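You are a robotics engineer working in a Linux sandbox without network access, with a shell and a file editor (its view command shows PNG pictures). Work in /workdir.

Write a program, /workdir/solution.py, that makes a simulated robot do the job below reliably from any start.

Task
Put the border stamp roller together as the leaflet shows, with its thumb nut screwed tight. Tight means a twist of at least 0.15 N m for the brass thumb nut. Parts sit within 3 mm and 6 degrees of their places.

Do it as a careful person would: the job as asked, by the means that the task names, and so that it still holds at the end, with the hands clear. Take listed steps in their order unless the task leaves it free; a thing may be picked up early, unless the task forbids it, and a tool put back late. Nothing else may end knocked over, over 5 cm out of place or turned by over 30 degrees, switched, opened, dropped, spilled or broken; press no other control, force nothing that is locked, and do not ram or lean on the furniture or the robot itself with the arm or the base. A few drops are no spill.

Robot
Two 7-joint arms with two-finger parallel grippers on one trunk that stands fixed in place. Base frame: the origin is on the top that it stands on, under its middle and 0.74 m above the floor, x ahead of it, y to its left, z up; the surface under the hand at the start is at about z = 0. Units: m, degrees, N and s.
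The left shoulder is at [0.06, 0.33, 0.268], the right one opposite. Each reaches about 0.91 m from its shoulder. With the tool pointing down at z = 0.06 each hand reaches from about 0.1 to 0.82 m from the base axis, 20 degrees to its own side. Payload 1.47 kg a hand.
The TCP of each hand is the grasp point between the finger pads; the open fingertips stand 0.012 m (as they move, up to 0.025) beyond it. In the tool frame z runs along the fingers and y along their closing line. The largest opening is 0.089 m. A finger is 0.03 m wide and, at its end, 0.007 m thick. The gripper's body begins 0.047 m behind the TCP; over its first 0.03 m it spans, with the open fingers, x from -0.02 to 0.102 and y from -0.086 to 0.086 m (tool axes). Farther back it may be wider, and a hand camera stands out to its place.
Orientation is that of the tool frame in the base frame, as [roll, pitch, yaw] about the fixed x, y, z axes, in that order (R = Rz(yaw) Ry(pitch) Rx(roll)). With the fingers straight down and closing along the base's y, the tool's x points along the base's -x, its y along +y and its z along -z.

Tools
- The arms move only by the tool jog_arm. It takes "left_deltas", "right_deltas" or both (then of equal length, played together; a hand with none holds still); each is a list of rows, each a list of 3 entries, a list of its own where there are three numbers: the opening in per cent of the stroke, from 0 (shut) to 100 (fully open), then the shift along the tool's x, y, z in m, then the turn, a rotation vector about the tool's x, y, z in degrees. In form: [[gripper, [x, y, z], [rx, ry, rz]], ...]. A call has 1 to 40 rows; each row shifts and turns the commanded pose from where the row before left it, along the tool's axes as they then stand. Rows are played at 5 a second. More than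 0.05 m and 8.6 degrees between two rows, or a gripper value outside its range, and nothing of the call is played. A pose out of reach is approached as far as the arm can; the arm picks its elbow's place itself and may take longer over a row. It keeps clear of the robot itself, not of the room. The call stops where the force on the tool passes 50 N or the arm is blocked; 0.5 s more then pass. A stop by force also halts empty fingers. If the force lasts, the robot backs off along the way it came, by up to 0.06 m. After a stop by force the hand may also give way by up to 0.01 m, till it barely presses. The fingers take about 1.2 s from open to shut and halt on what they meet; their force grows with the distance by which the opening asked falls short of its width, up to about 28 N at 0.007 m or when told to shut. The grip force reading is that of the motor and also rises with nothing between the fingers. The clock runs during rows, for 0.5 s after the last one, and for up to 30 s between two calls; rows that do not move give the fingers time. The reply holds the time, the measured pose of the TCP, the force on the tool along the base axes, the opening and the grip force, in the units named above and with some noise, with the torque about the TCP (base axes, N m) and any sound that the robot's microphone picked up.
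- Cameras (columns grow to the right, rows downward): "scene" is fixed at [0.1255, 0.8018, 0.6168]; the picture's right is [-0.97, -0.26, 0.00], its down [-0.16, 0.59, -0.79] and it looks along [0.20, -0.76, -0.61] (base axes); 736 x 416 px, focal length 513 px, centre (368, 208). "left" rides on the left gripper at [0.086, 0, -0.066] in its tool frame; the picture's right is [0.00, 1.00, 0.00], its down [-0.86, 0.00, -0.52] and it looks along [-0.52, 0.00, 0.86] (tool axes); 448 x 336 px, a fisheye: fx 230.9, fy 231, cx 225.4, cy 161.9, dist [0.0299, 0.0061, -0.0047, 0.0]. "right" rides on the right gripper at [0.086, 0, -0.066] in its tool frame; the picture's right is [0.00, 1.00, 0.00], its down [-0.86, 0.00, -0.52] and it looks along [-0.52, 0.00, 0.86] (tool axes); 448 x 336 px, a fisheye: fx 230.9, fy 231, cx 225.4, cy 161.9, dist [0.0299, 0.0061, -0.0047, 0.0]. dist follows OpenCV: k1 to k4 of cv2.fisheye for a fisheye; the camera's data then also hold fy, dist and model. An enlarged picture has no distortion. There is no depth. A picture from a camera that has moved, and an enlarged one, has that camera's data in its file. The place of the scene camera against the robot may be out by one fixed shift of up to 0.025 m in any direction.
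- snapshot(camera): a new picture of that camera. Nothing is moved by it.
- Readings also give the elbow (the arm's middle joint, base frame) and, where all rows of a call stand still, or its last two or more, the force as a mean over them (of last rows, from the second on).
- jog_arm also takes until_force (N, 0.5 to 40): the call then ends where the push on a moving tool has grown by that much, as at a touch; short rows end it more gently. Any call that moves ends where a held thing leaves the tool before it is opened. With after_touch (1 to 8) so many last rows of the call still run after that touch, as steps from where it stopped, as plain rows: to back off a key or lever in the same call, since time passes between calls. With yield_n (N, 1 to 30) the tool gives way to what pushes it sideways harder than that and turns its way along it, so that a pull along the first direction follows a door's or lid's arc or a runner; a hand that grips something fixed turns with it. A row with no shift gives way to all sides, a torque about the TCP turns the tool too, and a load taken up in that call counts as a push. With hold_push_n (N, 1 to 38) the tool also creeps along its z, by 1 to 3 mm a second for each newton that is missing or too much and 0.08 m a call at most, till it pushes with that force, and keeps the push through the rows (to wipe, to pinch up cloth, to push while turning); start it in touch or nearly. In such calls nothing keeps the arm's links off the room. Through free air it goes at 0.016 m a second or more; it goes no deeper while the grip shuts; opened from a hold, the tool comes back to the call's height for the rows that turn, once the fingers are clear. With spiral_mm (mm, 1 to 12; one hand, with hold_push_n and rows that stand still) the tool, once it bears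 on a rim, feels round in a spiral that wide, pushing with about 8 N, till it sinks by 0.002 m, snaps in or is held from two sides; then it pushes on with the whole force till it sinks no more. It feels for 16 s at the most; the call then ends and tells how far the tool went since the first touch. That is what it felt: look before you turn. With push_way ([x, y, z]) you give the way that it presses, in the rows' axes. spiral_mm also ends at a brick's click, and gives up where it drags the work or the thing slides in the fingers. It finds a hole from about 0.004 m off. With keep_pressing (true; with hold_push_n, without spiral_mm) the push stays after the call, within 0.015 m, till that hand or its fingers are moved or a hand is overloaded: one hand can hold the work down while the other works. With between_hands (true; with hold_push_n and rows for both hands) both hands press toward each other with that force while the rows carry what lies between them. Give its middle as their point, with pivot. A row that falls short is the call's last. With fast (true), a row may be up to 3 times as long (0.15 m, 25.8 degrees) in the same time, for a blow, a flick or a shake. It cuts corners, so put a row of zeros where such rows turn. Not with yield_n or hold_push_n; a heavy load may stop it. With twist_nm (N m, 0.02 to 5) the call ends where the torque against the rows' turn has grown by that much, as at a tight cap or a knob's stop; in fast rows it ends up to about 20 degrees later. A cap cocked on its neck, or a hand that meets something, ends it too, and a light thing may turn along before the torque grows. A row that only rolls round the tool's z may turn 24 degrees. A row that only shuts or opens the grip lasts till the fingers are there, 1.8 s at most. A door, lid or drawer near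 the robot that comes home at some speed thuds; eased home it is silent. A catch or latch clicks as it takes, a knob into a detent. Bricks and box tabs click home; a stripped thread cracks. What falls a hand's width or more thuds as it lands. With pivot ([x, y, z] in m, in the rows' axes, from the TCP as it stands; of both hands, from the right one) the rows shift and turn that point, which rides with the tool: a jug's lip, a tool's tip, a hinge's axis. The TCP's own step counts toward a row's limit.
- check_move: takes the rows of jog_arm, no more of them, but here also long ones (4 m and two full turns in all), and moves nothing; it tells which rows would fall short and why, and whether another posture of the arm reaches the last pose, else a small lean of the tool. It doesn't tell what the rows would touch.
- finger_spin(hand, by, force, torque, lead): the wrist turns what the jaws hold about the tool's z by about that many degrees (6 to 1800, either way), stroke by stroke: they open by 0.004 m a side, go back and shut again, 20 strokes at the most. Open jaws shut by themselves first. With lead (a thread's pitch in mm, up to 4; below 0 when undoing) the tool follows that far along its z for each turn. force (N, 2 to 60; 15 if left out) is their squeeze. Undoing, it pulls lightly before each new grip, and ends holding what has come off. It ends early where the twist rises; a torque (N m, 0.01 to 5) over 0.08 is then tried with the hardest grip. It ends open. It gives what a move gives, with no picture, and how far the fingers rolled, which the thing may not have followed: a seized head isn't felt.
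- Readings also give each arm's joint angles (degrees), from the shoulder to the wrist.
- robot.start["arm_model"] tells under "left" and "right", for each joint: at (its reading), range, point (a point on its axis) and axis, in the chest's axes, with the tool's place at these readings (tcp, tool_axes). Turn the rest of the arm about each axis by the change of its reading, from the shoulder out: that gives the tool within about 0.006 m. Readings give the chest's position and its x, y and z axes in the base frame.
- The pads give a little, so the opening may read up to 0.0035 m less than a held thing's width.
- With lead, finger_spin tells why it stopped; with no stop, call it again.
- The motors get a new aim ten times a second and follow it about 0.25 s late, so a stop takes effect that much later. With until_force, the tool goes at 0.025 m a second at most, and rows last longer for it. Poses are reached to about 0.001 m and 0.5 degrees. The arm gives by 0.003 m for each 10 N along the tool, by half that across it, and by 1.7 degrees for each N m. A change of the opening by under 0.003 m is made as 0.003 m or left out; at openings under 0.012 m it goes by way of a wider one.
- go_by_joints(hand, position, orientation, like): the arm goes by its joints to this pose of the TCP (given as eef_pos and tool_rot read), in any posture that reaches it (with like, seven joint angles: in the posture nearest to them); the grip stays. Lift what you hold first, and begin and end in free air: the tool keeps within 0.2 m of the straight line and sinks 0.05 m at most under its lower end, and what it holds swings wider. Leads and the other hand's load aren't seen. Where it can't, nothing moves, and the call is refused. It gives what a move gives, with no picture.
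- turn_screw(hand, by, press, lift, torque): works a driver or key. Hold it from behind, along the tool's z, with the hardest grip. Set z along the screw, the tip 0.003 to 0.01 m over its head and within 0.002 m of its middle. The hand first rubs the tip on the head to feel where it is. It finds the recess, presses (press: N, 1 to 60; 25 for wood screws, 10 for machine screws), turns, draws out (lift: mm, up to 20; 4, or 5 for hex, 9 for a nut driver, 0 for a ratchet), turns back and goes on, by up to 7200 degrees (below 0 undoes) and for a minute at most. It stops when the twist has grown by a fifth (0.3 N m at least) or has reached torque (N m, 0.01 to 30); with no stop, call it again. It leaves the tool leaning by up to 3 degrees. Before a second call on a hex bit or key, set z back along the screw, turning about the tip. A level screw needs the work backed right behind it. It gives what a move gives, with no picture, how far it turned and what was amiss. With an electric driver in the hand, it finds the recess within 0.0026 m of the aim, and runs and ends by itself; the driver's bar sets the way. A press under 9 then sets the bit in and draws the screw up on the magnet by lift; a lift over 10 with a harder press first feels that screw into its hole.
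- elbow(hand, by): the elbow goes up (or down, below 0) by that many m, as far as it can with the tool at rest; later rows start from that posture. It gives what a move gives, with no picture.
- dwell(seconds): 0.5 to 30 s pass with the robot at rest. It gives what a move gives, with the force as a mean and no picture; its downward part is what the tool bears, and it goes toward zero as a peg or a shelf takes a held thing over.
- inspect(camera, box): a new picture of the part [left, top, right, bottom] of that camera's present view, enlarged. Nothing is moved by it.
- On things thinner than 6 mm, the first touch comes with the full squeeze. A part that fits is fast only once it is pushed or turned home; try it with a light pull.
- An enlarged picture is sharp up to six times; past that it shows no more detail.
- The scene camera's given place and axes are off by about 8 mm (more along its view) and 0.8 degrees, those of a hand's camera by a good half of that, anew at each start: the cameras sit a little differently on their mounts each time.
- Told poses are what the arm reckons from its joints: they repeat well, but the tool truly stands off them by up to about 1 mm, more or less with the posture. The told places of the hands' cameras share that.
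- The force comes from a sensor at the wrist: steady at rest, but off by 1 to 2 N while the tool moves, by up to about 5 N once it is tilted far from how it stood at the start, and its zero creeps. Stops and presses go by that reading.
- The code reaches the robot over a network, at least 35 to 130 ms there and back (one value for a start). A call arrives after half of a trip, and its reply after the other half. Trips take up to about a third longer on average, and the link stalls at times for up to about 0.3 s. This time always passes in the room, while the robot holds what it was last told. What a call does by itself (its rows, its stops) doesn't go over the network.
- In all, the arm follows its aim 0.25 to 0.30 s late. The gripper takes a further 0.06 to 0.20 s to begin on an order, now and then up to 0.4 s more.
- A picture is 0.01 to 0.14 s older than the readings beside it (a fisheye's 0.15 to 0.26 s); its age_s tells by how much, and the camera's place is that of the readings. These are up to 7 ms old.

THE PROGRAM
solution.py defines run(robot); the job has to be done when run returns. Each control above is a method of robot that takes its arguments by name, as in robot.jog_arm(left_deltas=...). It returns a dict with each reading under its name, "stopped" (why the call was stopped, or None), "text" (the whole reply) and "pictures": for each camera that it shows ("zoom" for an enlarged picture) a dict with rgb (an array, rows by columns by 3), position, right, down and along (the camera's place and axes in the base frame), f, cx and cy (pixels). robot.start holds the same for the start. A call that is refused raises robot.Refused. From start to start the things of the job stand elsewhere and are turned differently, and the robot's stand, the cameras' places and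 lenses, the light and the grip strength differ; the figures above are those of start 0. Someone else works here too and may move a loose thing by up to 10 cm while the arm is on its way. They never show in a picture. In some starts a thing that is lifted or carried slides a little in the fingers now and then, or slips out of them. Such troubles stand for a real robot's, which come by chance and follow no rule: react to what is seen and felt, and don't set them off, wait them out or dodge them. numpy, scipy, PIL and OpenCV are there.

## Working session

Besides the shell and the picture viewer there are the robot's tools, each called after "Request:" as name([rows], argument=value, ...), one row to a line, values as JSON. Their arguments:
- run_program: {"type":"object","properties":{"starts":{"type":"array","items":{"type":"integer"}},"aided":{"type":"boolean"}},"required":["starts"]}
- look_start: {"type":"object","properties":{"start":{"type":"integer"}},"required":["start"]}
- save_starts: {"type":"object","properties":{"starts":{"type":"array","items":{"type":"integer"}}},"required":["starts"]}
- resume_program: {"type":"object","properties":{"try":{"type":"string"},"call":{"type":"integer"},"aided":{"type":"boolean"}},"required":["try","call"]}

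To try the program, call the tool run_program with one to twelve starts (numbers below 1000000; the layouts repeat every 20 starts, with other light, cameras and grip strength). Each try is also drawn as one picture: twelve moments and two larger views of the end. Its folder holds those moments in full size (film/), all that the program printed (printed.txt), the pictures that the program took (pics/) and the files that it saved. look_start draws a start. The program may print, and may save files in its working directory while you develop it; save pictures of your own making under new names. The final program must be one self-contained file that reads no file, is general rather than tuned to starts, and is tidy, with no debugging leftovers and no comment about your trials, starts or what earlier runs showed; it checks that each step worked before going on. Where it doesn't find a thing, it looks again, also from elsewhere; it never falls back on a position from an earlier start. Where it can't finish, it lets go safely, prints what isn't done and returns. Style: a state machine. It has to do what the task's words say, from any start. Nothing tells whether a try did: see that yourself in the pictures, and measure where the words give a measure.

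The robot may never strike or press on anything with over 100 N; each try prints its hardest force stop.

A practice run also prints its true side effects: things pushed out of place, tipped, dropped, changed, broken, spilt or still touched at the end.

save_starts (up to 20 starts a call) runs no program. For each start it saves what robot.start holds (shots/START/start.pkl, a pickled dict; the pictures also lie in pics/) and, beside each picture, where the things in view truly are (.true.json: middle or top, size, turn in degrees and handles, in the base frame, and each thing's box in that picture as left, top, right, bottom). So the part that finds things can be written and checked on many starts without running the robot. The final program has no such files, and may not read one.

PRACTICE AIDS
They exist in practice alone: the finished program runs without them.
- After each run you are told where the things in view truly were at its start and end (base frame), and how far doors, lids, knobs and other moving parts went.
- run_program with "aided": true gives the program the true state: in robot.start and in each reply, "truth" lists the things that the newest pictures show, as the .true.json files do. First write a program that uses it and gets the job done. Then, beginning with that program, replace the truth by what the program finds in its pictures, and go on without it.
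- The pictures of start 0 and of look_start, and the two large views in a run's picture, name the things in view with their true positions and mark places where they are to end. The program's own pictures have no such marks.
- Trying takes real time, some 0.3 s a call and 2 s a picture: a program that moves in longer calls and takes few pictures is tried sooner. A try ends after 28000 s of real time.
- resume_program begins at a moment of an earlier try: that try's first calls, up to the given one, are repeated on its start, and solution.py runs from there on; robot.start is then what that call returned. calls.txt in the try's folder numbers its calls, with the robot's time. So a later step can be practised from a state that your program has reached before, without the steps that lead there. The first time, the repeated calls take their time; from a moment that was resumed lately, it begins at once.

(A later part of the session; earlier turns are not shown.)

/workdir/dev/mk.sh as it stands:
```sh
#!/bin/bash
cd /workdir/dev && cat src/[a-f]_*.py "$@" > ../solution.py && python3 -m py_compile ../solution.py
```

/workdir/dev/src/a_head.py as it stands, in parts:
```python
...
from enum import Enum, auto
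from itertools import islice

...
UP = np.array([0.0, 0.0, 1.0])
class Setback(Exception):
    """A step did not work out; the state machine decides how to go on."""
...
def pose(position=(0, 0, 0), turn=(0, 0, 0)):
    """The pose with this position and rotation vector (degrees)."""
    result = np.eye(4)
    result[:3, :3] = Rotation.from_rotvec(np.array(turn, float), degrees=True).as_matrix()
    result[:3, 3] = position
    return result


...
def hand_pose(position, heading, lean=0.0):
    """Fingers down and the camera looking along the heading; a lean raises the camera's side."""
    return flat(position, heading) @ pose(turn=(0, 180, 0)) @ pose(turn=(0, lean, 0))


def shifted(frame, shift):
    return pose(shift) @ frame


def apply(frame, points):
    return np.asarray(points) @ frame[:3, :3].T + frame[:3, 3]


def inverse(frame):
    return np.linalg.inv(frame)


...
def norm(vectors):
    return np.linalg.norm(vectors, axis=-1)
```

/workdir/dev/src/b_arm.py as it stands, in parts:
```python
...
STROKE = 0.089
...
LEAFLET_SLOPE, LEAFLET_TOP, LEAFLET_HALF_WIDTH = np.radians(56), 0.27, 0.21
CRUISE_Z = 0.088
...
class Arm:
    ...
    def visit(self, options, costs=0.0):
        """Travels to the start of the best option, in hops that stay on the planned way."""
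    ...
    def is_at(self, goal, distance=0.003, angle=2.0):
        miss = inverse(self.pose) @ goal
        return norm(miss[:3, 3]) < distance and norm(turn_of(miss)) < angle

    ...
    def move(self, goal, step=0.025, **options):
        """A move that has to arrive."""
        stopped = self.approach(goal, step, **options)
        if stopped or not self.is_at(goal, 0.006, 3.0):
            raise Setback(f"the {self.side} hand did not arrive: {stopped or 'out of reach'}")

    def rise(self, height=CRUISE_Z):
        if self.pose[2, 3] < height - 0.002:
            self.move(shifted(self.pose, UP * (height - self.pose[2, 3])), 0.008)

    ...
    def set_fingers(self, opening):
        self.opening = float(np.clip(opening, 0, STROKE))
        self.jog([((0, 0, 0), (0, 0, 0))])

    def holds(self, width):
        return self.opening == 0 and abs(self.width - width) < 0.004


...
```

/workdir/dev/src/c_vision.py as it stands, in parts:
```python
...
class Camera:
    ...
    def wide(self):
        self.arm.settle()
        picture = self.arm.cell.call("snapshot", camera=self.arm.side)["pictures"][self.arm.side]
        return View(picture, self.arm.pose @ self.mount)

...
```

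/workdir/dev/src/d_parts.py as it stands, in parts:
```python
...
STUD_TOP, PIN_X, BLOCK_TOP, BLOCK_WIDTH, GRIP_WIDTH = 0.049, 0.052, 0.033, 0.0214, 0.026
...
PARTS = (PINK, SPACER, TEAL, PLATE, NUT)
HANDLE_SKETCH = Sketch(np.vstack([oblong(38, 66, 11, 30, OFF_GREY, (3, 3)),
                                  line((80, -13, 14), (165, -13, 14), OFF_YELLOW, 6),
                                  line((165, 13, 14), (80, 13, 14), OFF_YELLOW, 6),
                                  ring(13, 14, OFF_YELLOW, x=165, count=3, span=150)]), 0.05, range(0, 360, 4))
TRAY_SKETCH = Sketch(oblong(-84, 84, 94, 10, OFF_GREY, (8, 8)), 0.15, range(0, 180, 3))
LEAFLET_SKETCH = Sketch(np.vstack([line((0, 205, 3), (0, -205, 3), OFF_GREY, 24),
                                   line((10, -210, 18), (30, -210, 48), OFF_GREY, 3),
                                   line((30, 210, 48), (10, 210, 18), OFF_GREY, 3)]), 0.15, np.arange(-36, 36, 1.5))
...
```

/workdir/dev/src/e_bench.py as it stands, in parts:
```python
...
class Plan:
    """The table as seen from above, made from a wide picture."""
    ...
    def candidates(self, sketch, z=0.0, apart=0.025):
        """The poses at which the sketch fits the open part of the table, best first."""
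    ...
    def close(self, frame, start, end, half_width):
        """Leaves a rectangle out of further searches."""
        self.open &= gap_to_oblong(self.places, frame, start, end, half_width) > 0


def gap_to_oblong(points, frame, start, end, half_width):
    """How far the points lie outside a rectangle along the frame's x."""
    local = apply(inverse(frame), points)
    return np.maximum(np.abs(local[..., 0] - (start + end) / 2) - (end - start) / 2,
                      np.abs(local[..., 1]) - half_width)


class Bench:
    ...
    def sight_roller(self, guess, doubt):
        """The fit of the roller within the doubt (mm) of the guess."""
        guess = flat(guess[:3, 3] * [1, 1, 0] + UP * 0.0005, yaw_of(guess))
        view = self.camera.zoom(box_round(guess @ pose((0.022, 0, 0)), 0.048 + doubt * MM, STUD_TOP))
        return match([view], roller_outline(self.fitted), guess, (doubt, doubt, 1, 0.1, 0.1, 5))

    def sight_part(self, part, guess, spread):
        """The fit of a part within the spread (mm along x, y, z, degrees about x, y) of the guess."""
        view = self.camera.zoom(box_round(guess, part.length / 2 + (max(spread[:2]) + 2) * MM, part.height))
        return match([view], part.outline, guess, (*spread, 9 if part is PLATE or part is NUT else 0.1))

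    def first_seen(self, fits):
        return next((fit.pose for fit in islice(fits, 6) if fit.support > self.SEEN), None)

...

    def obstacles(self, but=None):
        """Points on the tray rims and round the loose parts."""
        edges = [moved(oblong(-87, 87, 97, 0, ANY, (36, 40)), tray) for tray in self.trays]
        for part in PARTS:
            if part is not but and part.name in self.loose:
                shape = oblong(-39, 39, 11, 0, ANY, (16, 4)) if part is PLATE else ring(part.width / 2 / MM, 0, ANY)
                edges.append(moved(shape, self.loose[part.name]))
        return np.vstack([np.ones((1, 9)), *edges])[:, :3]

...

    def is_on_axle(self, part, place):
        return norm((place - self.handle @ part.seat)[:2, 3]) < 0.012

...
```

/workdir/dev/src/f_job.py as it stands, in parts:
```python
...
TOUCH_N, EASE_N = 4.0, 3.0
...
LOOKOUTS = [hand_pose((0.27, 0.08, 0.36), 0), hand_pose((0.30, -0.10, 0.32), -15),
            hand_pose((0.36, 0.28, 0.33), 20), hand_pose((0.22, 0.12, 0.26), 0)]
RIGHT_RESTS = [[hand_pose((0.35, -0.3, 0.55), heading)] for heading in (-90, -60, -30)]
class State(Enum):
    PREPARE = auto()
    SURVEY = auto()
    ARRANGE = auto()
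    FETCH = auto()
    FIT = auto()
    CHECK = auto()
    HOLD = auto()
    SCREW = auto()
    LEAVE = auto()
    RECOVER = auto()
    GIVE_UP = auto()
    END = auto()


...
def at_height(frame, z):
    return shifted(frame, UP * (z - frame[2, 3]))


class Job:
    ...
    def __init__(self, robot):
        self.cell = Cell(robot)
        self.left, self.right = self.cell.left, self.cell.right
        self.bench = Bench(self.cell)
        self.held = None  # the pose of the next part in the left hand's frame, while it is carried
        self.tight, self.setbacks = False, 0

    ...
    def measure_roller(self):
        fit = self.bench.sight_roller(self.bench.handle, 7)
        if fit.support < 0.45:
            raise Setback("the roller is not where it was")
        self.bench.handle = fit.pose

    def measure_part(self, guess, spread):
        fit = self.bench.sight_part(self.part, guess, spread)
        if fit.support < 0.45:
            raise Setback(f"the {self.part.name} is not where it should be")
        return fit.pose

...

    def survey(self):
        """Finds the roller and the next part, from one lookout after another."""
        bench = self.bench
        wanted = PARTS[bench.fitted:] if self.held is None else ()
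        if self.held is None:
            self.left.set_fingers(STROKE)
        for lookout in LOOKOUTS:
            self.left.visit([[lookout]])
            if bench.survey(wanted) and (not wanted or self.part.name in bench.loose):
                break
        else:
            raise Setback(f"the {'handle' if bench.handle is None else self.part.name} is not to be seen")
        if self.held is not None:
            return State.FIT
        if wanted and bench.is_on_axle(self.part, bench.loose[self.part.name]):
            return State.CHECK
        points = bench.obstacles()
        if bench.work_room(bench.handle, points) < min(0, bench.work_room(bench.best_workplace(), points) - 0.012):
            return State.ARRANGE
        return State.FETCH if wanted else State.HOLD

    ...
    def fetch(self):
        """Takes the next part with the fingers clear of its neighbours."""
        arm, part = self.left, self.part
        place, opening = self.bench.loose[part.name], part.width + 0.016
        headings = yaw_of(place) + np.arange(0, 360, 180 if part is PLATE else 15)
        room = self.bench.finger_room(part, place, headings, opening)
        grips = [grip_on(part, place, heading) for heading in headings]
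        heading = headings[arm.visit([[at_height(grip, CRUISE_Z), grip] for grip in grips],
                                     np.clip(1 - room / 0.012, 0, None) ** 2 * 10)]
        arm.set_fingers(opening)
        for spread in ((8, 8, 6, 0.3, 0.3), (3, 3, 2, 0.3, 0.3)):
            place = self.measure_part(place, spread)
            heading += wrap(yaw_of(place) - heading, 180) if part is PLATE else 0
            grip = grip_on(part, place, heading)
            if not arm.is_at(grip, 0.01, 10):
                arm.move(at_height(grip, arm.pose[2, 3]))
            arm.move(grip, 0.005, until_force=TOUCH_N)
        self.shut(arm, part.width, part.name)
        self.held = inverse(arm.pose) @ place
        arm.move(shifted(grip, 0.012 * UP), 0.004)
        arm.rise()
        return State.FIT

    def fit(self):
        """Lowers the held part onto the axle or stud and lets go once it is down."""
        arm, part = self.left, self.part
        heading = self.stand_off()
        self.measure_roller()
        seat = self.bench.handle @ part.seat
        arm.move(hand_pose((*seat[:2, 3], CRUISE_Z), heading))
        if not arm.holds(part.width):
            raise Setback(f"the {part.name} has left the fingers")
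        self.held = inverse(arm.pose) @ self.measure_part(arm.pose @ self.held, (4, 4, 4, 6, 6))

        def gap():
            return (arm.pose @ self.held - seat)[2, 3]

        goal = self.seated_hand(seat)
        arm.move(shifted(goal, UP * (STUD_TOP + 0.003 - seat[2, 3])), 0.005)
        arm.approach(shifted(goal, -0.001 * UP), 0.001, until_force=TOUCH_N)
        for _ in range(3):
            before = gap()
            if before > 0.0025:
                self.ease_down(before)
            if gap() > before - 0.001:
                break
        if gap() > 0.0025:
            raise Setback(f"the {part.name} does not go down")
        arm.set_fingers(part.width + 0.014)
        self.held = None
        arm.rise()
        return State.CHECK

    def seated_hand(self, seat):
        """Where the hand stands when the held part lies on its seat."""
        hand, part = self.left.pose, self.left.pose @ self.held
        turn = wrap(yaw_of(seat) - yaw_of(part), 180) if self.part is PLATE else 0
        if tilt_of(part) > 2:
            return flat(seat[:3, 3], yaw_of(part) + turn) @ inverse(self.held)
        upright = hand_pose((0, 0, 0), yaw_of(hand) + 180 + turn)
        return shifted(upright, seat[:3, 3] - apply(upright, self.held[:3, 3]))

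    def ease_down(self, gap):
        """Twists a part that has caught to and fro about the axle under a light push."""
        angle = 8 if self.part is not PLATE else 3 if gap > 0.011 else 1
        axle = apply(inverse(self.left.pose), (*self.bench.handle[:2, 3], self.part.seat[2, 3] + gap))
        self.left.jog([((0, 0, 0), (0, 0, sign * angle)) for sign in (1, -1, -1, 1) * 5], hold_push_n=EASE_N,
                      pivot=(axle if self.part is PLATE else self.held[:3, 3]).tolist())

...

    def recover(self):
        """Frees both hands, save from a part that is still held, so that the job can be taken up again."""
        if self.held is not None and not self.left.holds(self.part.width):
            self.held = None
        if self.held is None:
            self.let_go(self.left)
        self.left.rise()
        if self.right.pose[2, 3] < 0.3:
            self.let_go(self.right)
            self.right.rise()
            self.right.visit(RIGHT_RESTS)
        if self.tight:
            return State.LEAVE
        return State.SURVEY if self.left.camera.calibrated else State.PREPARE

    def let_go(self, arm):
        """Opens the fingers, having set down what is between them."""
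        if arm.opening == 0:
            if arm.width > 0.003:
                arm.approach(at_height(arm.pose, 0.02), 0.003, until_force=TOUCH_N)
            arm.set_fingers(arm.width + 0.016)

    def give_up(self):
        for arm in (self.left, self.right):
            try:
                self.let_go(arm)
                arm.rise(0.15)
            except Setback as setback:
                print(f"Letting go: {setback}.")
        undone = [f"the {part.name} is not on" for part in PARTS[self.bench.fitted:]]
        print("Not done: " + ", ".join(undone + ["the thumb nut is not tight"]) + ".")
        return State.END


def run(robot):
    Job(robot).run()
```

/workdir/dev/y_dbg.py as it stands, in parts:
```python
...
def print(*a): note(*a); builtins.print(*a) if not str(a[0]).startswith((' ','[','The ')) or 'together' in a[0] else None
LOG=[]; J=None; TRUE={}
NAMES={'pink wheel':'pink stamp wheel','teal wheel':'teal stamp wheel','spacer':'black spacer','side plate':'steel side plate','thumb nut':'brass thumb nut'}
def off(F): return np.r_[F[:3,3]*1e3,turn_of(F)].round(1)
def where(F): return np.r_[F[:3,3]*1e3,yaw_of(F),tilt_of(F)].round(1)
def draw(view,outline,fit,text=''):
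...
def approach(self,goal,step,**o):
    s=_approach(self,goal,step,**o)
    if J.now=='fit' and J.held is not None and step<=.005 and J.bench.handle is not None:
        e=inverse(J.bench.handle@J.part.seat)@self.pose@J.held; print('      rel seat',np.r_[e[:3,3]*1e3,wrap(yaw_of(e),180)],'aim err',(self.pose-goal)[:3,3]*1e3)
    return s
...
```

```bash
cd /workdir; f=runs/017_start41/dbg.txt; grep -v -E "^    v[0-9]+ (spacer|teal|side|thumb)" $f | sed -n 7,62p | cut -c1-170; echo ...; sed -n '/HOLD/,$p' $f | cut -c1-190
```

```text
[19] ARRANGE fitted=0
    v10 roller 0.83 at [182.7 119.5   1.1  -1.    0. ] d [-1.1 -0.8  0.6 -0.1] 
      [35] left jog_arm 11 {'until_force': 4.0} [234.6 118.7  32.7  -0.9   0.2] F [0.1 0.1 0.2] Tz 0.0 w 41.6  
      [36] left jog_arm 1 {} [234.6 118.7  32.7  -0.9   0.2] F [0.1 0.  0.2] Tz -0.03 w 22.0  
      [39] left jog_arm 6 {} [299.7 100.6  59.7  -0.8   0.2] F [ 0.1  0.3 -0.1] Tz 0.0 w 0.0 stopped in row 6 (left hand): the held thing left the tool; the comman 
Arrange: the left hand did not arrive: stopped in row 6 (left hand): the held thing left the tool; the commanded pose is now the measured one.
[39] RECOVER fitted=0
[42] SURVEY fitted=0
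    v11 roller 0.99 at [219.5 109.9   0.8  -0.6   0. ] d [-0.5  1.9  0.3 -0.6] 
    v12 pink wheel 1.00 at [319.7 333.2   6.5   0.    0. ] d [ 1.7  1.2 -1.5  0. ]  true [318. 333.   6.] -101.0 0
[51] ARRANGE fitted=0
    v18 roller 0.82 at [218.4 109.5   1.   -0.6   0. ] d [-1.2 -0.4  0.5 -0. ] 
      [67] left jog_arm 11 {'until_force': 4.0} [270.2 108.8  33.1  -0.5   0.1] F [0.3 0.2 0.2] Tz 0.0 w 41.2  
      [68] left jog_arm 1 {} [270.3 108.7  33.1  -0.5   0.1] F [0.5 0.1 0.2] Tz -0.03 w 22.0  
      [74] left jog_arm 1 {} [299.5  99.8  59.6 -26.8   0.2] F [ 0.3  0.3 -1.4] Tz 0.01 w 22.0  
      [80] left jog_arm 10 {'until_force': 4.0} [290.  186.7  41.9 -40.    0.3] F [ 0.4  0.2 -1.2] Tz 0.0 w 22.0 stopped in row 8 (left hand): the force on the tool chang
[84] SURVEY fitted=0
    v19 roller 0.87 at [251.1 220.2   0.6 -39.9   0. ] d [-0.8 -0.5  0.1  0.1] 
    v20 pink wheel 1.00 at [319.9 333.3   7.    0.    0. ] d [ 1.9  1.3 -1.   0. ]  true [318. 333.   6.] -101.0 0
[91] FETCH fitted=0
    v26 pink wheel 1.00 at [317.8 332.6   6.6   0.    0. ] d [-2.2 -0.7 -0.3  0. ]  true [318. 333.   6.] -101.0 0
      [108] left jog_arm 12 {'until_force': 4.0} [317.6 333.1  30.3 -45.    0. ] F [0.4 0.3 0.1] Tz 0.0 w 68.0  
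    v27 pink wheel 0.93 at [318.  332.7   6.7  -0.    0. ] d [0.3 0.  0.  0. ]  true [318. 333.   6.] -101.0 0
      [112] left jog_arm 1 {} [318.1 332.4  30.4 -44.9   0.1] F [0.2 0.3 0.6] Tz 0.0 w 50.8  
[115] FIT fitted=0
    v28 roller 0.97 at [249.6 219.5   0.8 -39.9   0. ] d [-0.7 -1.4  0.3  0. ] 
    v29 pink wheel 0.87 at [ 248.8  220.3   57.8 -175.2    0.2] d [ 0.5 -1.  -6.3  0. ]  true [249. 221.  57.] 84.0 0
    held [ -0.8   0.3 -30.1   0.    0.4  -0. ]
      rel seat [ 0.26  0.13 47.17 44.77] aim err [0.28 0.   0.02]
      [130] left jog_arm 40 {'until_force': 4.0} [249.9 218.7  46.6 139.9   0.1] F [0.3 0.1 0.4] Tz -0.01 w 31.6 stopped in row 30 (left hand): the held thing left the to
      rel seat [ 0.02 -0.2  11.67 44.67] aim err [-0.12 -0.1  12.67]
      [135] left jog_arm 20 {'hold_push_n': 3.0} [250.4 218.3  45.5 140.2   0.1] F [ 0.4 -0.2  3.4] Tz 0.06 w 9.6  
      [140] left jog_arm 20 {'hold_push_n': 3.0} [250.4 218.   44.8 140.2   0.1] F [0.4 0.  3.7] Tz 0.07 w 9.6  
Fit: the pink wheel does not go down.
[140] RECOVER fitted=0
      [141] left jog_arm 9 {'until_force': 4.0} [250.3 218.1  44.8 140.    0.1] F [-0.5  0.5  1.8] Tz 0.01 w 9.6 stopped in row 2 (left hand): the force on the tool chang
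[144] SURVEY fitted=0
    v30 roller 0.51 at [249.5 220.8   0.5 -50.6   0. ] d [-0.6 -2.7 -0.   1.4] 
    v31 pink wheel 0.85 at [249.4 220.8   4.5   0.    0. ] d [ 1.4  0.8 -3.5  0. ]  true [248. 221.   4.] 73.0 0
[152] CHECK fitted=0
    v36 pink wheel 0.86 at [248.3 221.1   4.4 -50.6   0.2] d [-1.  -0.7 -6.1  0. ]  true [248. 221.   4.] 73.0 0
    v37 roller 0.86 at [248.3 221.1   0.6 -50.7   0. ] d [-1.  -0.8  0.1 -0. ] 
The pink wheel is on.
[164] SURVEY fitted=1
    v38 roller 0.83 at [248.9 221.3   0.6 -50.6   0. ] d [-3.  -1.7  0.1  1.4] 
[174] FETCH fitted=1
      [187] left jog_arm 10 {'until_force': 4.0} [ 255.4  -12.1   39.8 -179.9    0.1] F [0.4 0.  0.7] Tz 0.01 w 37.6  
      [191] left jog_arm 1 {} [ 255.4  -12.5   39.  -179.9    0.1] F [0.4 0.1 0.6] Tz -0.01 w 21.6  
[194] FIT fitted=1
    v45 roller 0.87 at [248.3 221.    0.5 -50.6   0. ] d [-0.1 -0.6  0.  -0. ] 
    held [  0.3   0.  -24.2   0.5  -0.    0. ]
      rel seat [-0.58  0.11 35.32 -0.15] aim err [-0.29  0.51 -0.15]
      [211] left jog_arm 37 {'until_force': 4.0} [248.1 221.5  56.6 129.4   0.1] F [0.3 0.2 0.7] Tz 0.01 w 21.6 stopped in row 21 (left hand): the force on the tool chang
      rel seat [-0.16  0.1  15.92 -0.05] aim err [ 0.01  0.21 16.92]
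      [216] left jog_arm 20 {'hold_push_n': 3.0} [248.2 221.4  42.9 129.3   0.2] F [0.5 0.3 0.7] Tz 0.0 w 21.6  
[219] CHECK fitted=1
...
[385] HOLD fitted=5
    v76 roller 0.74 at [248.4 221.7   0.8 -51.2   0. ] d [ 0.2  0.1  0.3 -0.1] 
    v77 roller 0.74 at [248.4 221.7   0.8 -51.2   0. ] d [-0.1 -0.   0.3 -0. ] 
      [409] right jog_arm 12 {'until_force': 6.0} [342.5 104.9  29.  -51.1  20.1] F [0.  0.7 0.4] Tz 0.02 w 50.0  
      [411] right jog_arm 1 {} [342.7 105.1  29.2 -51.1  20.1] F [0.6 0.9 0.9] Tz 0.02 w 26.0  
[411] SCREW fitted=5
    v78 roller 0.74 at [248.4 221.8   0.7 -51.6   0. ] d [-0.   0.1  0.2 -0.4] 
    v79 thumb nut 0.86 at [248.  221.8  43.7 -52.    0.2] d [-0.2 -0.3  3.7 -0.4]  true [248. 222.  43.] -119.0 0
      [414] left jog_arm 4 {'until_force': 4.0} [247.9 221.8  71.5 128.7   0. ] F [0.1 0.2 0.7] Tz 0.01 w 38.4  
      [467] left finger_spin 0 {'by': 900, 'lead': 1.0, 'torque': 0.22} [247.2 221.1  68.6 -51.4   0.4] F [0.2 0.2 0.2] Tz 0.0 w 34.4  900.0
      [519] left finger_spin 0 {'by': 900, 'lead': 1.0, 'torque': 0.22} [247.4 220.8  65.7 128.    0.8] F [0.3 0.5 0.3] Tz 0.0 w 34.4  900.0
      [563] left finger_spin 0 {'by': 900, 'lead': 1.0, 'torque': 0.22} [247.1 221.2  63.6 -77.7   0.9] F [ 0.2  0.7 -0.1] Tz 0.01 w 34.4 the twist at the wrist rose to the torque asked for 
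      [564] left jog_arm 1 {} [247.2 221.2  63.6 -77.7   0.9] F [ 0.5  0.7 -0.1] Tz 0.01 w 22.0  
      [566] left jog_arm 10 {'twist_nm': 0.22} [247.2 221.3  63.5 -78.4   0.9] F [ 0.2 -0.4  0.3] Tz -0.19 w 22.0 stopped in row 3 (left hand): the torque grew by the amount asked; the 
    v80 roller 0.75 at [247.4 221.4   0.9 -51.3   0. ] d [-0.4 -1.   0.4  0.3] 
    v81 thumb nut 0.84 at [247.1 221.4  37.8 -48.5   0.1] d [-0.2 -0.3 -2.2  2.9]  true [247. 221.  37.] -146.0 0
[570] LEAVE fitted=5
The roller is together and its thumb nut is tight.
```

```bash
cd /workdir/dev; python3 - <<'EOF'
s=open('src/e_bench.py').read()
a=s.index('    def survey(self'); b=s.index('    def obstacles')
s=s[:a]+'''    def find_fixtures(self, plan):
        self.cell.leaflet_foot = next(plan.candidates(LEAFLET_SKETCH), self.cell.leaflet_foot)
        self.trays = list(islice(plan.candidates(TRAY_SKETCH, apart=0.17), 2))

    def find_roller_and(self, parts, plan):
        """Says whether the roller and the first of the parts were found."""
        plan.close(self.cell.leaflet_foot, -0.006, 1, LEAFLET_HALF_WIDTH + 0.02)
        for arm in (self.cell.left, self.cell.right):
            plan.close(pose(arm.chain.points[0]), -1, 0.07, 0.07)
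        if self.handle is None:
            self.handle = self.first_seen(self.sight_roller(guess, 9) for guess in plan.candidates(HANDLE_SKETCH))
        if self.handle is not None:
            plan.close(self.handle, 0.038, 0.18, 0.014)
        for part in parts:
            if part.name not in self.loose:
                place = self.first_seen(self.sight_part(part, guess, (9, 9, 9, 0.3, 0.3))
                                        for guess in plan.candidates(part.sketch, 0.008))
                if place is None:
                    continue
                self.loose[part.name] = place
            plan.close(self.loose[part.name], -part.length / 2, part.length / 2, part.width / 2)
        return self.handle is not None and all(part.name in self.loose for part in parts[:1])

'''+s[b:]
s=s.replace('''    def is_on_axle(self''','''    def free_place(self):
        """The spot of bare table that lies farthest from everything."""
        spots = np.array([(x, y, 0) for x in np.arange(0.2, 0.42, 0.01) for y in np.arange(-0.1, 0.3, 0.01)])
        gaps = [norm(spots[:, None, :2] - self.obstacles()[:, :2]).min(1),
                -apply(inverse(self.cell.leaflet_foot), spots)[:, 0] - 0.04,
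                norm((spots - self.cell.left.chain.points[0])[:, :2]) - 0.17,
                gap_to_oblong(spots, self.handle, -0.03, 0.18, 0.026),
                *(gap_to_oblong(spots, tray, -0.09, 0.09, 0.1) for tray in self.trays)]
        return pose(spots[np.min(gaps, 0).argmax()])

    def is_on_axle(self''')
open('src/e_bench.py','w').write(s)

s=open('src/f_job.py').read()
s=s.replace("    RECOVER = auto()\n","    RECOVER = auto()\n    SET_DOWN = auto()\n")
s=s.replace("self.tight, self.setbacks = False, 0","self.tight, self.setbacks, self.tries_with_grip = False, 0, 0")
s=s.replace('''        if fit.support < 0.45:
            raise Setback("the roller is not where it was")
''','''        if fit.support < 0.45:
            self.bench.handle = None
            raise Setback("the roller is not where it was")
''')
a=s.index('    def survey(self'); b=s.index('        if self.held is not None:\n            return State.FIT')
s=s[:a]+'''    def survey(self):
        """Finds the roller and the next part, from one lookout after another."""
        bench, wanted = self.bench, ()
        bench.handle = None
        if self.held is None:
            bench.loose, wanted = {}, PARTS[bench.fitted:]
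            self.left.set_fingers(STROKE)
        for lookout in LOOKOUTS:
            self.left.visit([[lookout]])
            plan = Plan(self.left.camera.wide())
            if lookout is LOOKOUTS[0]:
                bench.find_fixtures(plan)
            if bench.find_roller_and(wanted, plan):
                break
        else:
            raise Setback(f"the {'handle' if bench.handle is None else self.part.name} is not to be seen")
'''+s[b:]
s=s.replace('''        self.held = inverse(arm.pose) @ place
''','''        self.held, self.tries_with_grip = pose(apply(inverse(arm.pose), place[:3, 3]), (0, 180, 0)), 0
''')
a=s.index('        if not arm.holds(part.width):\n            raise Setback(f"the {part.name} has left'); b=s.index('    def seated_hand')
s=s[:a]+'''        if not arm.holds(part.width):
            raise Setback(f"the {part.name} has left the fingers")
        self.tries_with_grip += 1
        self.held = inverse(arm.pose) @ self.measure_part(arm.pose @ self.held, (6, 2, 8, 3, 15))
        goal = self.seated_hand(seat)
        arm.move(shifted(goal, UP * (STUD_TOP + 0.003 - seat[2, 3])), 0.005)
        arm.approach(shifted(goal, -0.001 * UP), 0.001, until_force=TOUCH_N)
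        gaps = [np.inf, (arm.pose - goal)[2, 3]]
        while arm.holds(part.width) and gaps[-1] > 0.0025:
            if gaps[-1] > gaps[-2] - 0.001:
                raise Setback(f"the {part.name} does not go down")
            self.ease_down(gaps[-1])
            gaps.append((arm.pose - goal)[2, 3])
        arm.set_fingers(part.width + 0.014)
        self.held = None
        arm.rise()
        return State.CHECK

'''+s[b:]
a=s.index('    def recover(self'); b=s.index('        undone = ')
s=s[:a]+'''    def recover(self):
        """Frees both hands, save from a part that is still held, so that the job can be taken up again."""
        if not self.left.holds(self.part.width):
            self.held = None
        if self.held is None:
            self.let_go(self.left)
        self.left.rise()
        if not any(self.right.is_at(rest) for rest, in RIGHT_RESTS):
            self.let_go(self.right)
            self.right.rise()
            self.right.visit(RIGHT_RESTS)
        if self.tight:
            return State.LEAVE
        if self.held is not None and self.bench.handle is not None:
            return State.FIT if self.tries_with_grip < 2 else State.SET_DOWN
        return State.SURVEY if self.left.camera.calibrated else State.PREPARE

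    def set_down(self):
        """Lays the held part on the bare table, to be taken anew."""
        place = self.bench.free_place()
        self.left.visit([[hand_pose((*place[:2, 3], z), heading) for z in (CRUISE_Z, 0.025)]
                         for heading in range(0, 360, 30)])
        self.let_go(self.left)
        self.held = None
        self.left.rise()
        return State.SURVEY

    def let_go(self, arm):
        """Opens the fingers, having lowered what they carry until it rests on something."""
        if arm is self.left and arm.opening == 0 and arm.width > 0.016:
            arm.approach(at_height(arm.pose, 0.02), 0.002, until_force=TOUCH_N)
        arm.set_fingers(max(arm.opening, arm.width + 0.016 * (arm.opening == 0), 0.036))

    def give_up(self):
        steps = [self.set_down] if self.held is not None and self.bench.handle is not None else []
        for arm in (self.left, self.right):
            steps += [partial(self.let_go, arm), partial(arm.rise, 0.15)]
        for step in steps:
            try:
                step()
            except Setback as setback:
                print(f"Letting go: {setback}.")
'''+s[b:]
open('src/f_job.py','w').write(s)
s=open('src/a_head.py').read()
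s=s.replace("from itertools","from functools import partial\nfrom itertools")
open('src/a_head.py','w').write(s)
EOF
./mk.sh y_dbg.py
```

```text
(no output)
```

Request:
run_program(starts=[42,43,44,45,46,47], aided=true)

```text
start 42: the program ran to its end; ended at 1566 s after 1011 calls; force stops 0; side effects: none; picture: runs/018_start42/film.png
truly, at the start (base frame, m): roller handle middle [0.27, 0.061, 0.025], turned 71.0 degrees; pink stamp wheel middle [0.293, 0.266, 0.012], turned -89.0 degrees; black spacer middle [0.194, -0.144, 0.017], turned -79.0 degrees; teal stamp wheel middle [0.21, 0.31, 0.011], turned -89.0 degrees; steel side plate middle [0.279, -0.164, 0.016], turned -79.0 degrees; brass thumb nut middle [0.207, -0.213, 0.013], turned -79.0 degrees; roller leaflet middle [0.487, 0.03, 0.133], turned -94.0 degrees; roller fittings tray middle [0.235, -0.172, 0.009], turned -79.0 degrees; stamp wheel tray middle [0.251, 0.29, 0.008], turned -89.0 degrees
truly, at the end (base frame, m): roller handle middle [0.274, 0.067, 0.025], turned -66.0 degrees; pink stamp wheel middle [0.242, 0.141, 0.01], turned -153.0 degrees; teal stamp wheel middle [0.242, 0.141, 0.027], turned 14.0 degrees; steel side plate middle [0.252, 0.117, 0.035], turned -66.0 degrees; brass thumb nut middle [0.241, 0.141, 0.044], turned -169.0 degrees; roller leaflet middle [0.487, 0.03, 0.133], turned -94.0 degrees; stamp wheel tray middle [0.248, 0.309, 0.008], turned -86.0 degrees; roller fittings tray middle [0.235, -0.172, 0.009], turned -79.0 degrees
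Fit: the left hand did not arrive: stopped in row 3 (left hand): the held thing left the tool; the commanded pose is now the measured one.
Fetch: the left hand did not arrive: stopped in row 10 (left hand): the force on the tool changed by as much as was asked; the commanded pose now lies on the row's line, as far along as the tool got.
Fetch: the left hand did not arrive: stopped in row 11 (left hand): the force on the tool changed by as much as was asked; the commanded pose now lies on the row's line, as far along as the tool got.
Fetch: the left hand did not arrive: stopped in row 6 (left hand): the held thing left the tool; the commanded pose is now the measured one.
Screw: the thumb nut is not tight on the plate.
Screw: the thumb nut is not tight on the plate.
Screw: the thumb nut is not tight on the plate.
Screw: the thumb nut is not tight on the plate.
Screw: the thumb nut is not tight on the plate.
Screw: the thumb nut is not tight on the plate.
Screw: the thumb nut is not tight on the plate.
Screw: the thumb nut is not tight on the plate.
Screw: the thumb nut is not tight on the plate.
Screw: the thumb nut is not tight on the plate.
Screw: the thumb nut is not tight on the plate.
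Screw: the thumb nut is not tight on the plate.
Not done: the thumb nut is not tight.

start 43: the program ran to its end; ended at 707 s after 430 calls; force stops 0; side effects: none; picture: runs/018_start43/film.png
truly, at the start (base frame, m): roller handle middle [0.183, 0.177, 0.025], turned -71.0 degrees; pink stamp wheel middle [0.31, 0.386, 0.012], turned -81.0 degrees; black spacer middle [0.203, -0.053, 0.017], turned -115.0 degrees; teal stamp wheel middle [0.222, 0.417, 0.011], turned -81.0 degrees; steel side plate middle [0.26, -0.118, 0.016], turned -115.0 degrees; brass thumb nut middle [0.173, -0.116, 0.013], turned -115.0 degrees; roller leaflet middle [0.474, 0.071, 0.133], turned -90.0 degrees; roller fittings tray middle [0.22, -0.099, 0.009], turned -115.0 degrees; stamp wheel tray middle [0.264, 0.404, 0.008], turned -81.0 degrees
truly, at the end (base frame, m): roller handle middle [0.276, 0.114, 0.025], turned -66.0 degrees; pink stamp wheel middle [0.242, 0.188, 0.01], turned 64.0 degrees; teal stamp wheel middle [0.242, 0.188, 0.027], turned 169.0 degrees; steel side plate middle [0.253, 0.164, 0.035], turned 114.0 degrees; brass thumb nut middle [0.242, 0.188, 0.044], turned 132.0 degrees; roller leaflet middle [0.474, 0.071, 0.133], turned -90.0 degrees; roller fittings tray middle [0.22, -0.099, 0.009], turned -115.0 degrees; stamp wheel tray middle [0.264, 0.404, 0.008], turned -81.0 degrees
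Screw: the thumb nut is not tight on the plate.
Screw: the thumb nut is not tight on the plate.
The roller is together and its thumb nut is tight.

start 44: the program ran to its end; ended at 498 s after 274 calls; force stops 0; side effects: none; picture: runs/018_start44/film.png
truly, at the start (base frame, m): roller handle middle [0.341, 0.151, 0.025], turned -55.0 degrees; pink stamp wheel middle [0.363, 0.376, 0.012], turned -100.0 degrees; black spacer middle [0.302, -0.117, 0.017], turned -62.0 degrees; teal stamp wheel middle [0.29, 0.435, 0.011], turned -100.0 degrees; steel side plate middle [0.39, -0.11, 0.016], turned -62.0 degrees; brass thumb nut middle [0.335, -0.178, 0.013], turned -62.0 degrees; roller leaflet middle [0.605, 0.097, 0.133], turned -89.0 degrees; roller fittings tray middle [0.35, -0.131, 0.009], turned -62.0 degrees; stamp wheel tray middle [0.326, 0.408, 0.008], turned -100.0 degrees
truly, at the end (base frame, m): roller handle middle [0.341, 0.151, 0.025], turned -56.0 degrees; pink stamp wheel middle [0.296, 0.218, 0.01], turned 69.0 degrees; teal stamp wheel middle [0.296, 0.218, 0.027], turned 54.0 degrees; steel side plate middle [0.31, 0.196, 0.035], turned 124.0 degrees; brass thumb nut middle [0.296, 0.218, 0.044], turned -141.0 degrees; roller leaflet middle [0.605, 0.097, 0.133], turned -89.0 degrees; roller fittings tray middle [0.35, -0.131, 0.009], turned -62.0 degrees; stamp wheel tray middle [0.326, 0.408, 0.008], turned -100.0 degrees
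Fetch: the left hand did not arrive: stopped in row 11 (left hand): the force on the tool changed by as much as was asked; the commanded pose now lies on the row's line, as far along as the tool got.
The roller is together and its thumb nut is tight.

start 45: the program ran to its end; ended at 603 s after 827 calls; force stops 0; side effects: none; picture: runs/018_start45/film.png
truly, at the start (base frame, m): roller handle middle [0.272, 0.074, 0.025], turned 10.0 degrees; pink stamp wheel middle [0.307, 0.282, 0.012], turned -80.0 degrees; black spacer middle [0.224, -0.218, 0.017], turned -68.0 degrees; teal stamp wheel middle [0.219, 0.312, 0.011], turned -80.0 degrees; steel side plate middle [0.312, -0.22, 0.016], turned -68.0 degrees; brass thumb nut middle [0.251, -0.283, 0.013], turned -68.0 degrees; roller leaflet middle [0.518, -0.059, 0.133], turned -89.0 degrees; roller fittings tray middle [0.27, -0.237, 0.009], turned -68.0 degrees; stamp wheel tray middle [0.262, 0.299, 0.008], turned -80.0 degrees
truly, at the end (base frame, m): roller handle middle [0.292, 0.02, 0.025], turned -61.0 degrees; pink stamp wheel middle [0.253, 0.09, 0.01], turned 4.0 degrees; teal stamp wheel middle [0.253, 0.09, 0.027], turned 19.0 degrees; steel side plate middle [0.312, -0.22, 0.016], turned -68.0 degrees; brass thumb nut middle [0.251, -0.283, 0.013], turned -68.0 degrees; stamp wheel tray middle [0.262, 0.299, 0.008], turned -80.0 degrees; roller leaflet middle [0.518, -0.059, 0.133], turned -89.0 degrees; roller fittings tray middle [0.27, -0.237, 0.009], turned -68.0 degrees
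Fit: the pink wheel does not go down.
Fit: stopped (left hand): the held thing left the tool; the commanded pose is now the measured one.
Fit: the left hand did not arrive: stopped in row 3 (left hand): the held thing left the tool; the commanded pose is now the measured one.
Survey: the handle is not to be seen.
Survey: the handle is not to be seen.
Survey: the handle is not to be seen.
Survey: the handle is not to be seen.
Survey: the handle is not to be seen.
Survey: the handle is not to be seen.
Survey: the handle is not to be seen.
Survey: the handle is not to be seen.
Survey: the handle is not to be seen.
Survey: the handle is not to be seen.
Survey: the handle is not to be seen.
Survey: the handle is not to be seen.
Survey: the handle is not to be seen.
Not done: the teal wheel is not on, the side plate is not on, the thumb nut is not on, the thumb nut is not tight.

start 46: the program ran to its end; ended at 617 s after 383 calls; force stops 0; side effects: none; picture: runs/018_start46/film.png
truly, at the start (base frame, m): roller handle middle [0.337, 0.193, 0.025], turned -153.0 degrees; pink stamp wheel middle [0.41, 0.341, 0.012], turned -99.0 degrees; black spacer middle [0.248, -0.066, 0.017], turned -69.0 degrees; teal stamp wheel middle [0.336, 0.399, 0.011], turned -99.0 degrees; steel side plate middle [0.336, -0.069, 0.016], turned -69.0 degrees; brass thumb nut middle [0.274, -0.131, 0.013], turned -69.0 degrees; roller fittings tray middle [0.294, -0.086, 0.009], turned -69.0 degrees; stamp wheel tray middle [0.372, 0.373, 0.008], turned -99.0 degrees; roller leaflet middle [0.6, 0.158, 0.133], turned -89.0 degrees
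truly, at the end (base frame, m): roller handle middle [0.324, 0.147, 0.025], turned -40.0 degrees; pink stamp wheel middle [0.262, 0.199, 0.01], turned 86.0 degrees; teal stamp wheel middle [0.262, 0.199, 0.027], turned 160.0 degrees; steel side plate middle [0.282, 0.182, 0.035], turned 139.0 degrees; brass thumb nut middle [0.262, 0.199, 0.044], turned -122.0 degrees; roller leaflet middle [0.6, 0.158, 0.133], turned -89.0 degrees; roller fittings tray middle [0.294, -0.086, 0.009], turned -69.0 degrees; stamp wheel tray middle [0.372, 0.373, 0.008], turned -99.0 degrees
Fetch: the teal wheel is not where it should be.
Screw: the thumb nut is not tight on the plate.
The roller is together and its thumb nut is tight.

start 47: the program ran to its end; ended at 703 s after 402 calls; force stops 0; side effects: none; picture: runs/018_start47/film.png
truly, at the start (base frame, m): roller handle middle [0.228, 0.053, 0.025], turned 25.0 degrees; pink stamp wheel middle [0.354, 0.273, 0.012], turned -100.0 degrees; black spacer middle [0.264, -0.136, 0.017], turned -89.0 degrees; teal stamp wheel middle [0.281, 0.331, 0.011], turned -100.0 degrees; steel side plate middle [0.345, -0.17, 0.016], turned -89.0 degrees; brass thumb nut middle [0.265, -0.206, 0.013], turned -89.0 degrees; roller leaflet middle [0.547, 0.112, 0.133], turned -91.0 degrees; roller fittings tray middle [0.3, -0.17, 0.009], turned -89.0 degrees; stamp wheel tray middle [0.317, 0.305, 0.008], turned -100.0 degrees
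truly, at the end (base frame, m): roller handle middle [0.305, 0.063, 0.025], turned -53.0 degrees; pink stamp wheel middle [0.256, 0.128, 0.01], turned 177.0 degrees; teal stamp wheel middle [0.256, 0.128, 0.027], turned -168.0 degrees; steel side plate middle [0.272, 0.107, 0.035], turned -53.0 degrees; brass thumb nut middle [0.257, 0.128, 0.044], turned -170.0 degrees; roller leaflet middle [0.547, 0.112, 0.133], turned -91.0 degrees; roller fittings tray middle [0.3, -0.17, 0.009], turned -89.0 degrees; stamp wheel tray middle [0.317, 0.305, 0.008], turned -100.0 degrees
Screw: the thumb nut is not tight on the plate.
Screw: the thumb nut is not tight on the plate.
The roller is together and its thumb nut is tight.
```

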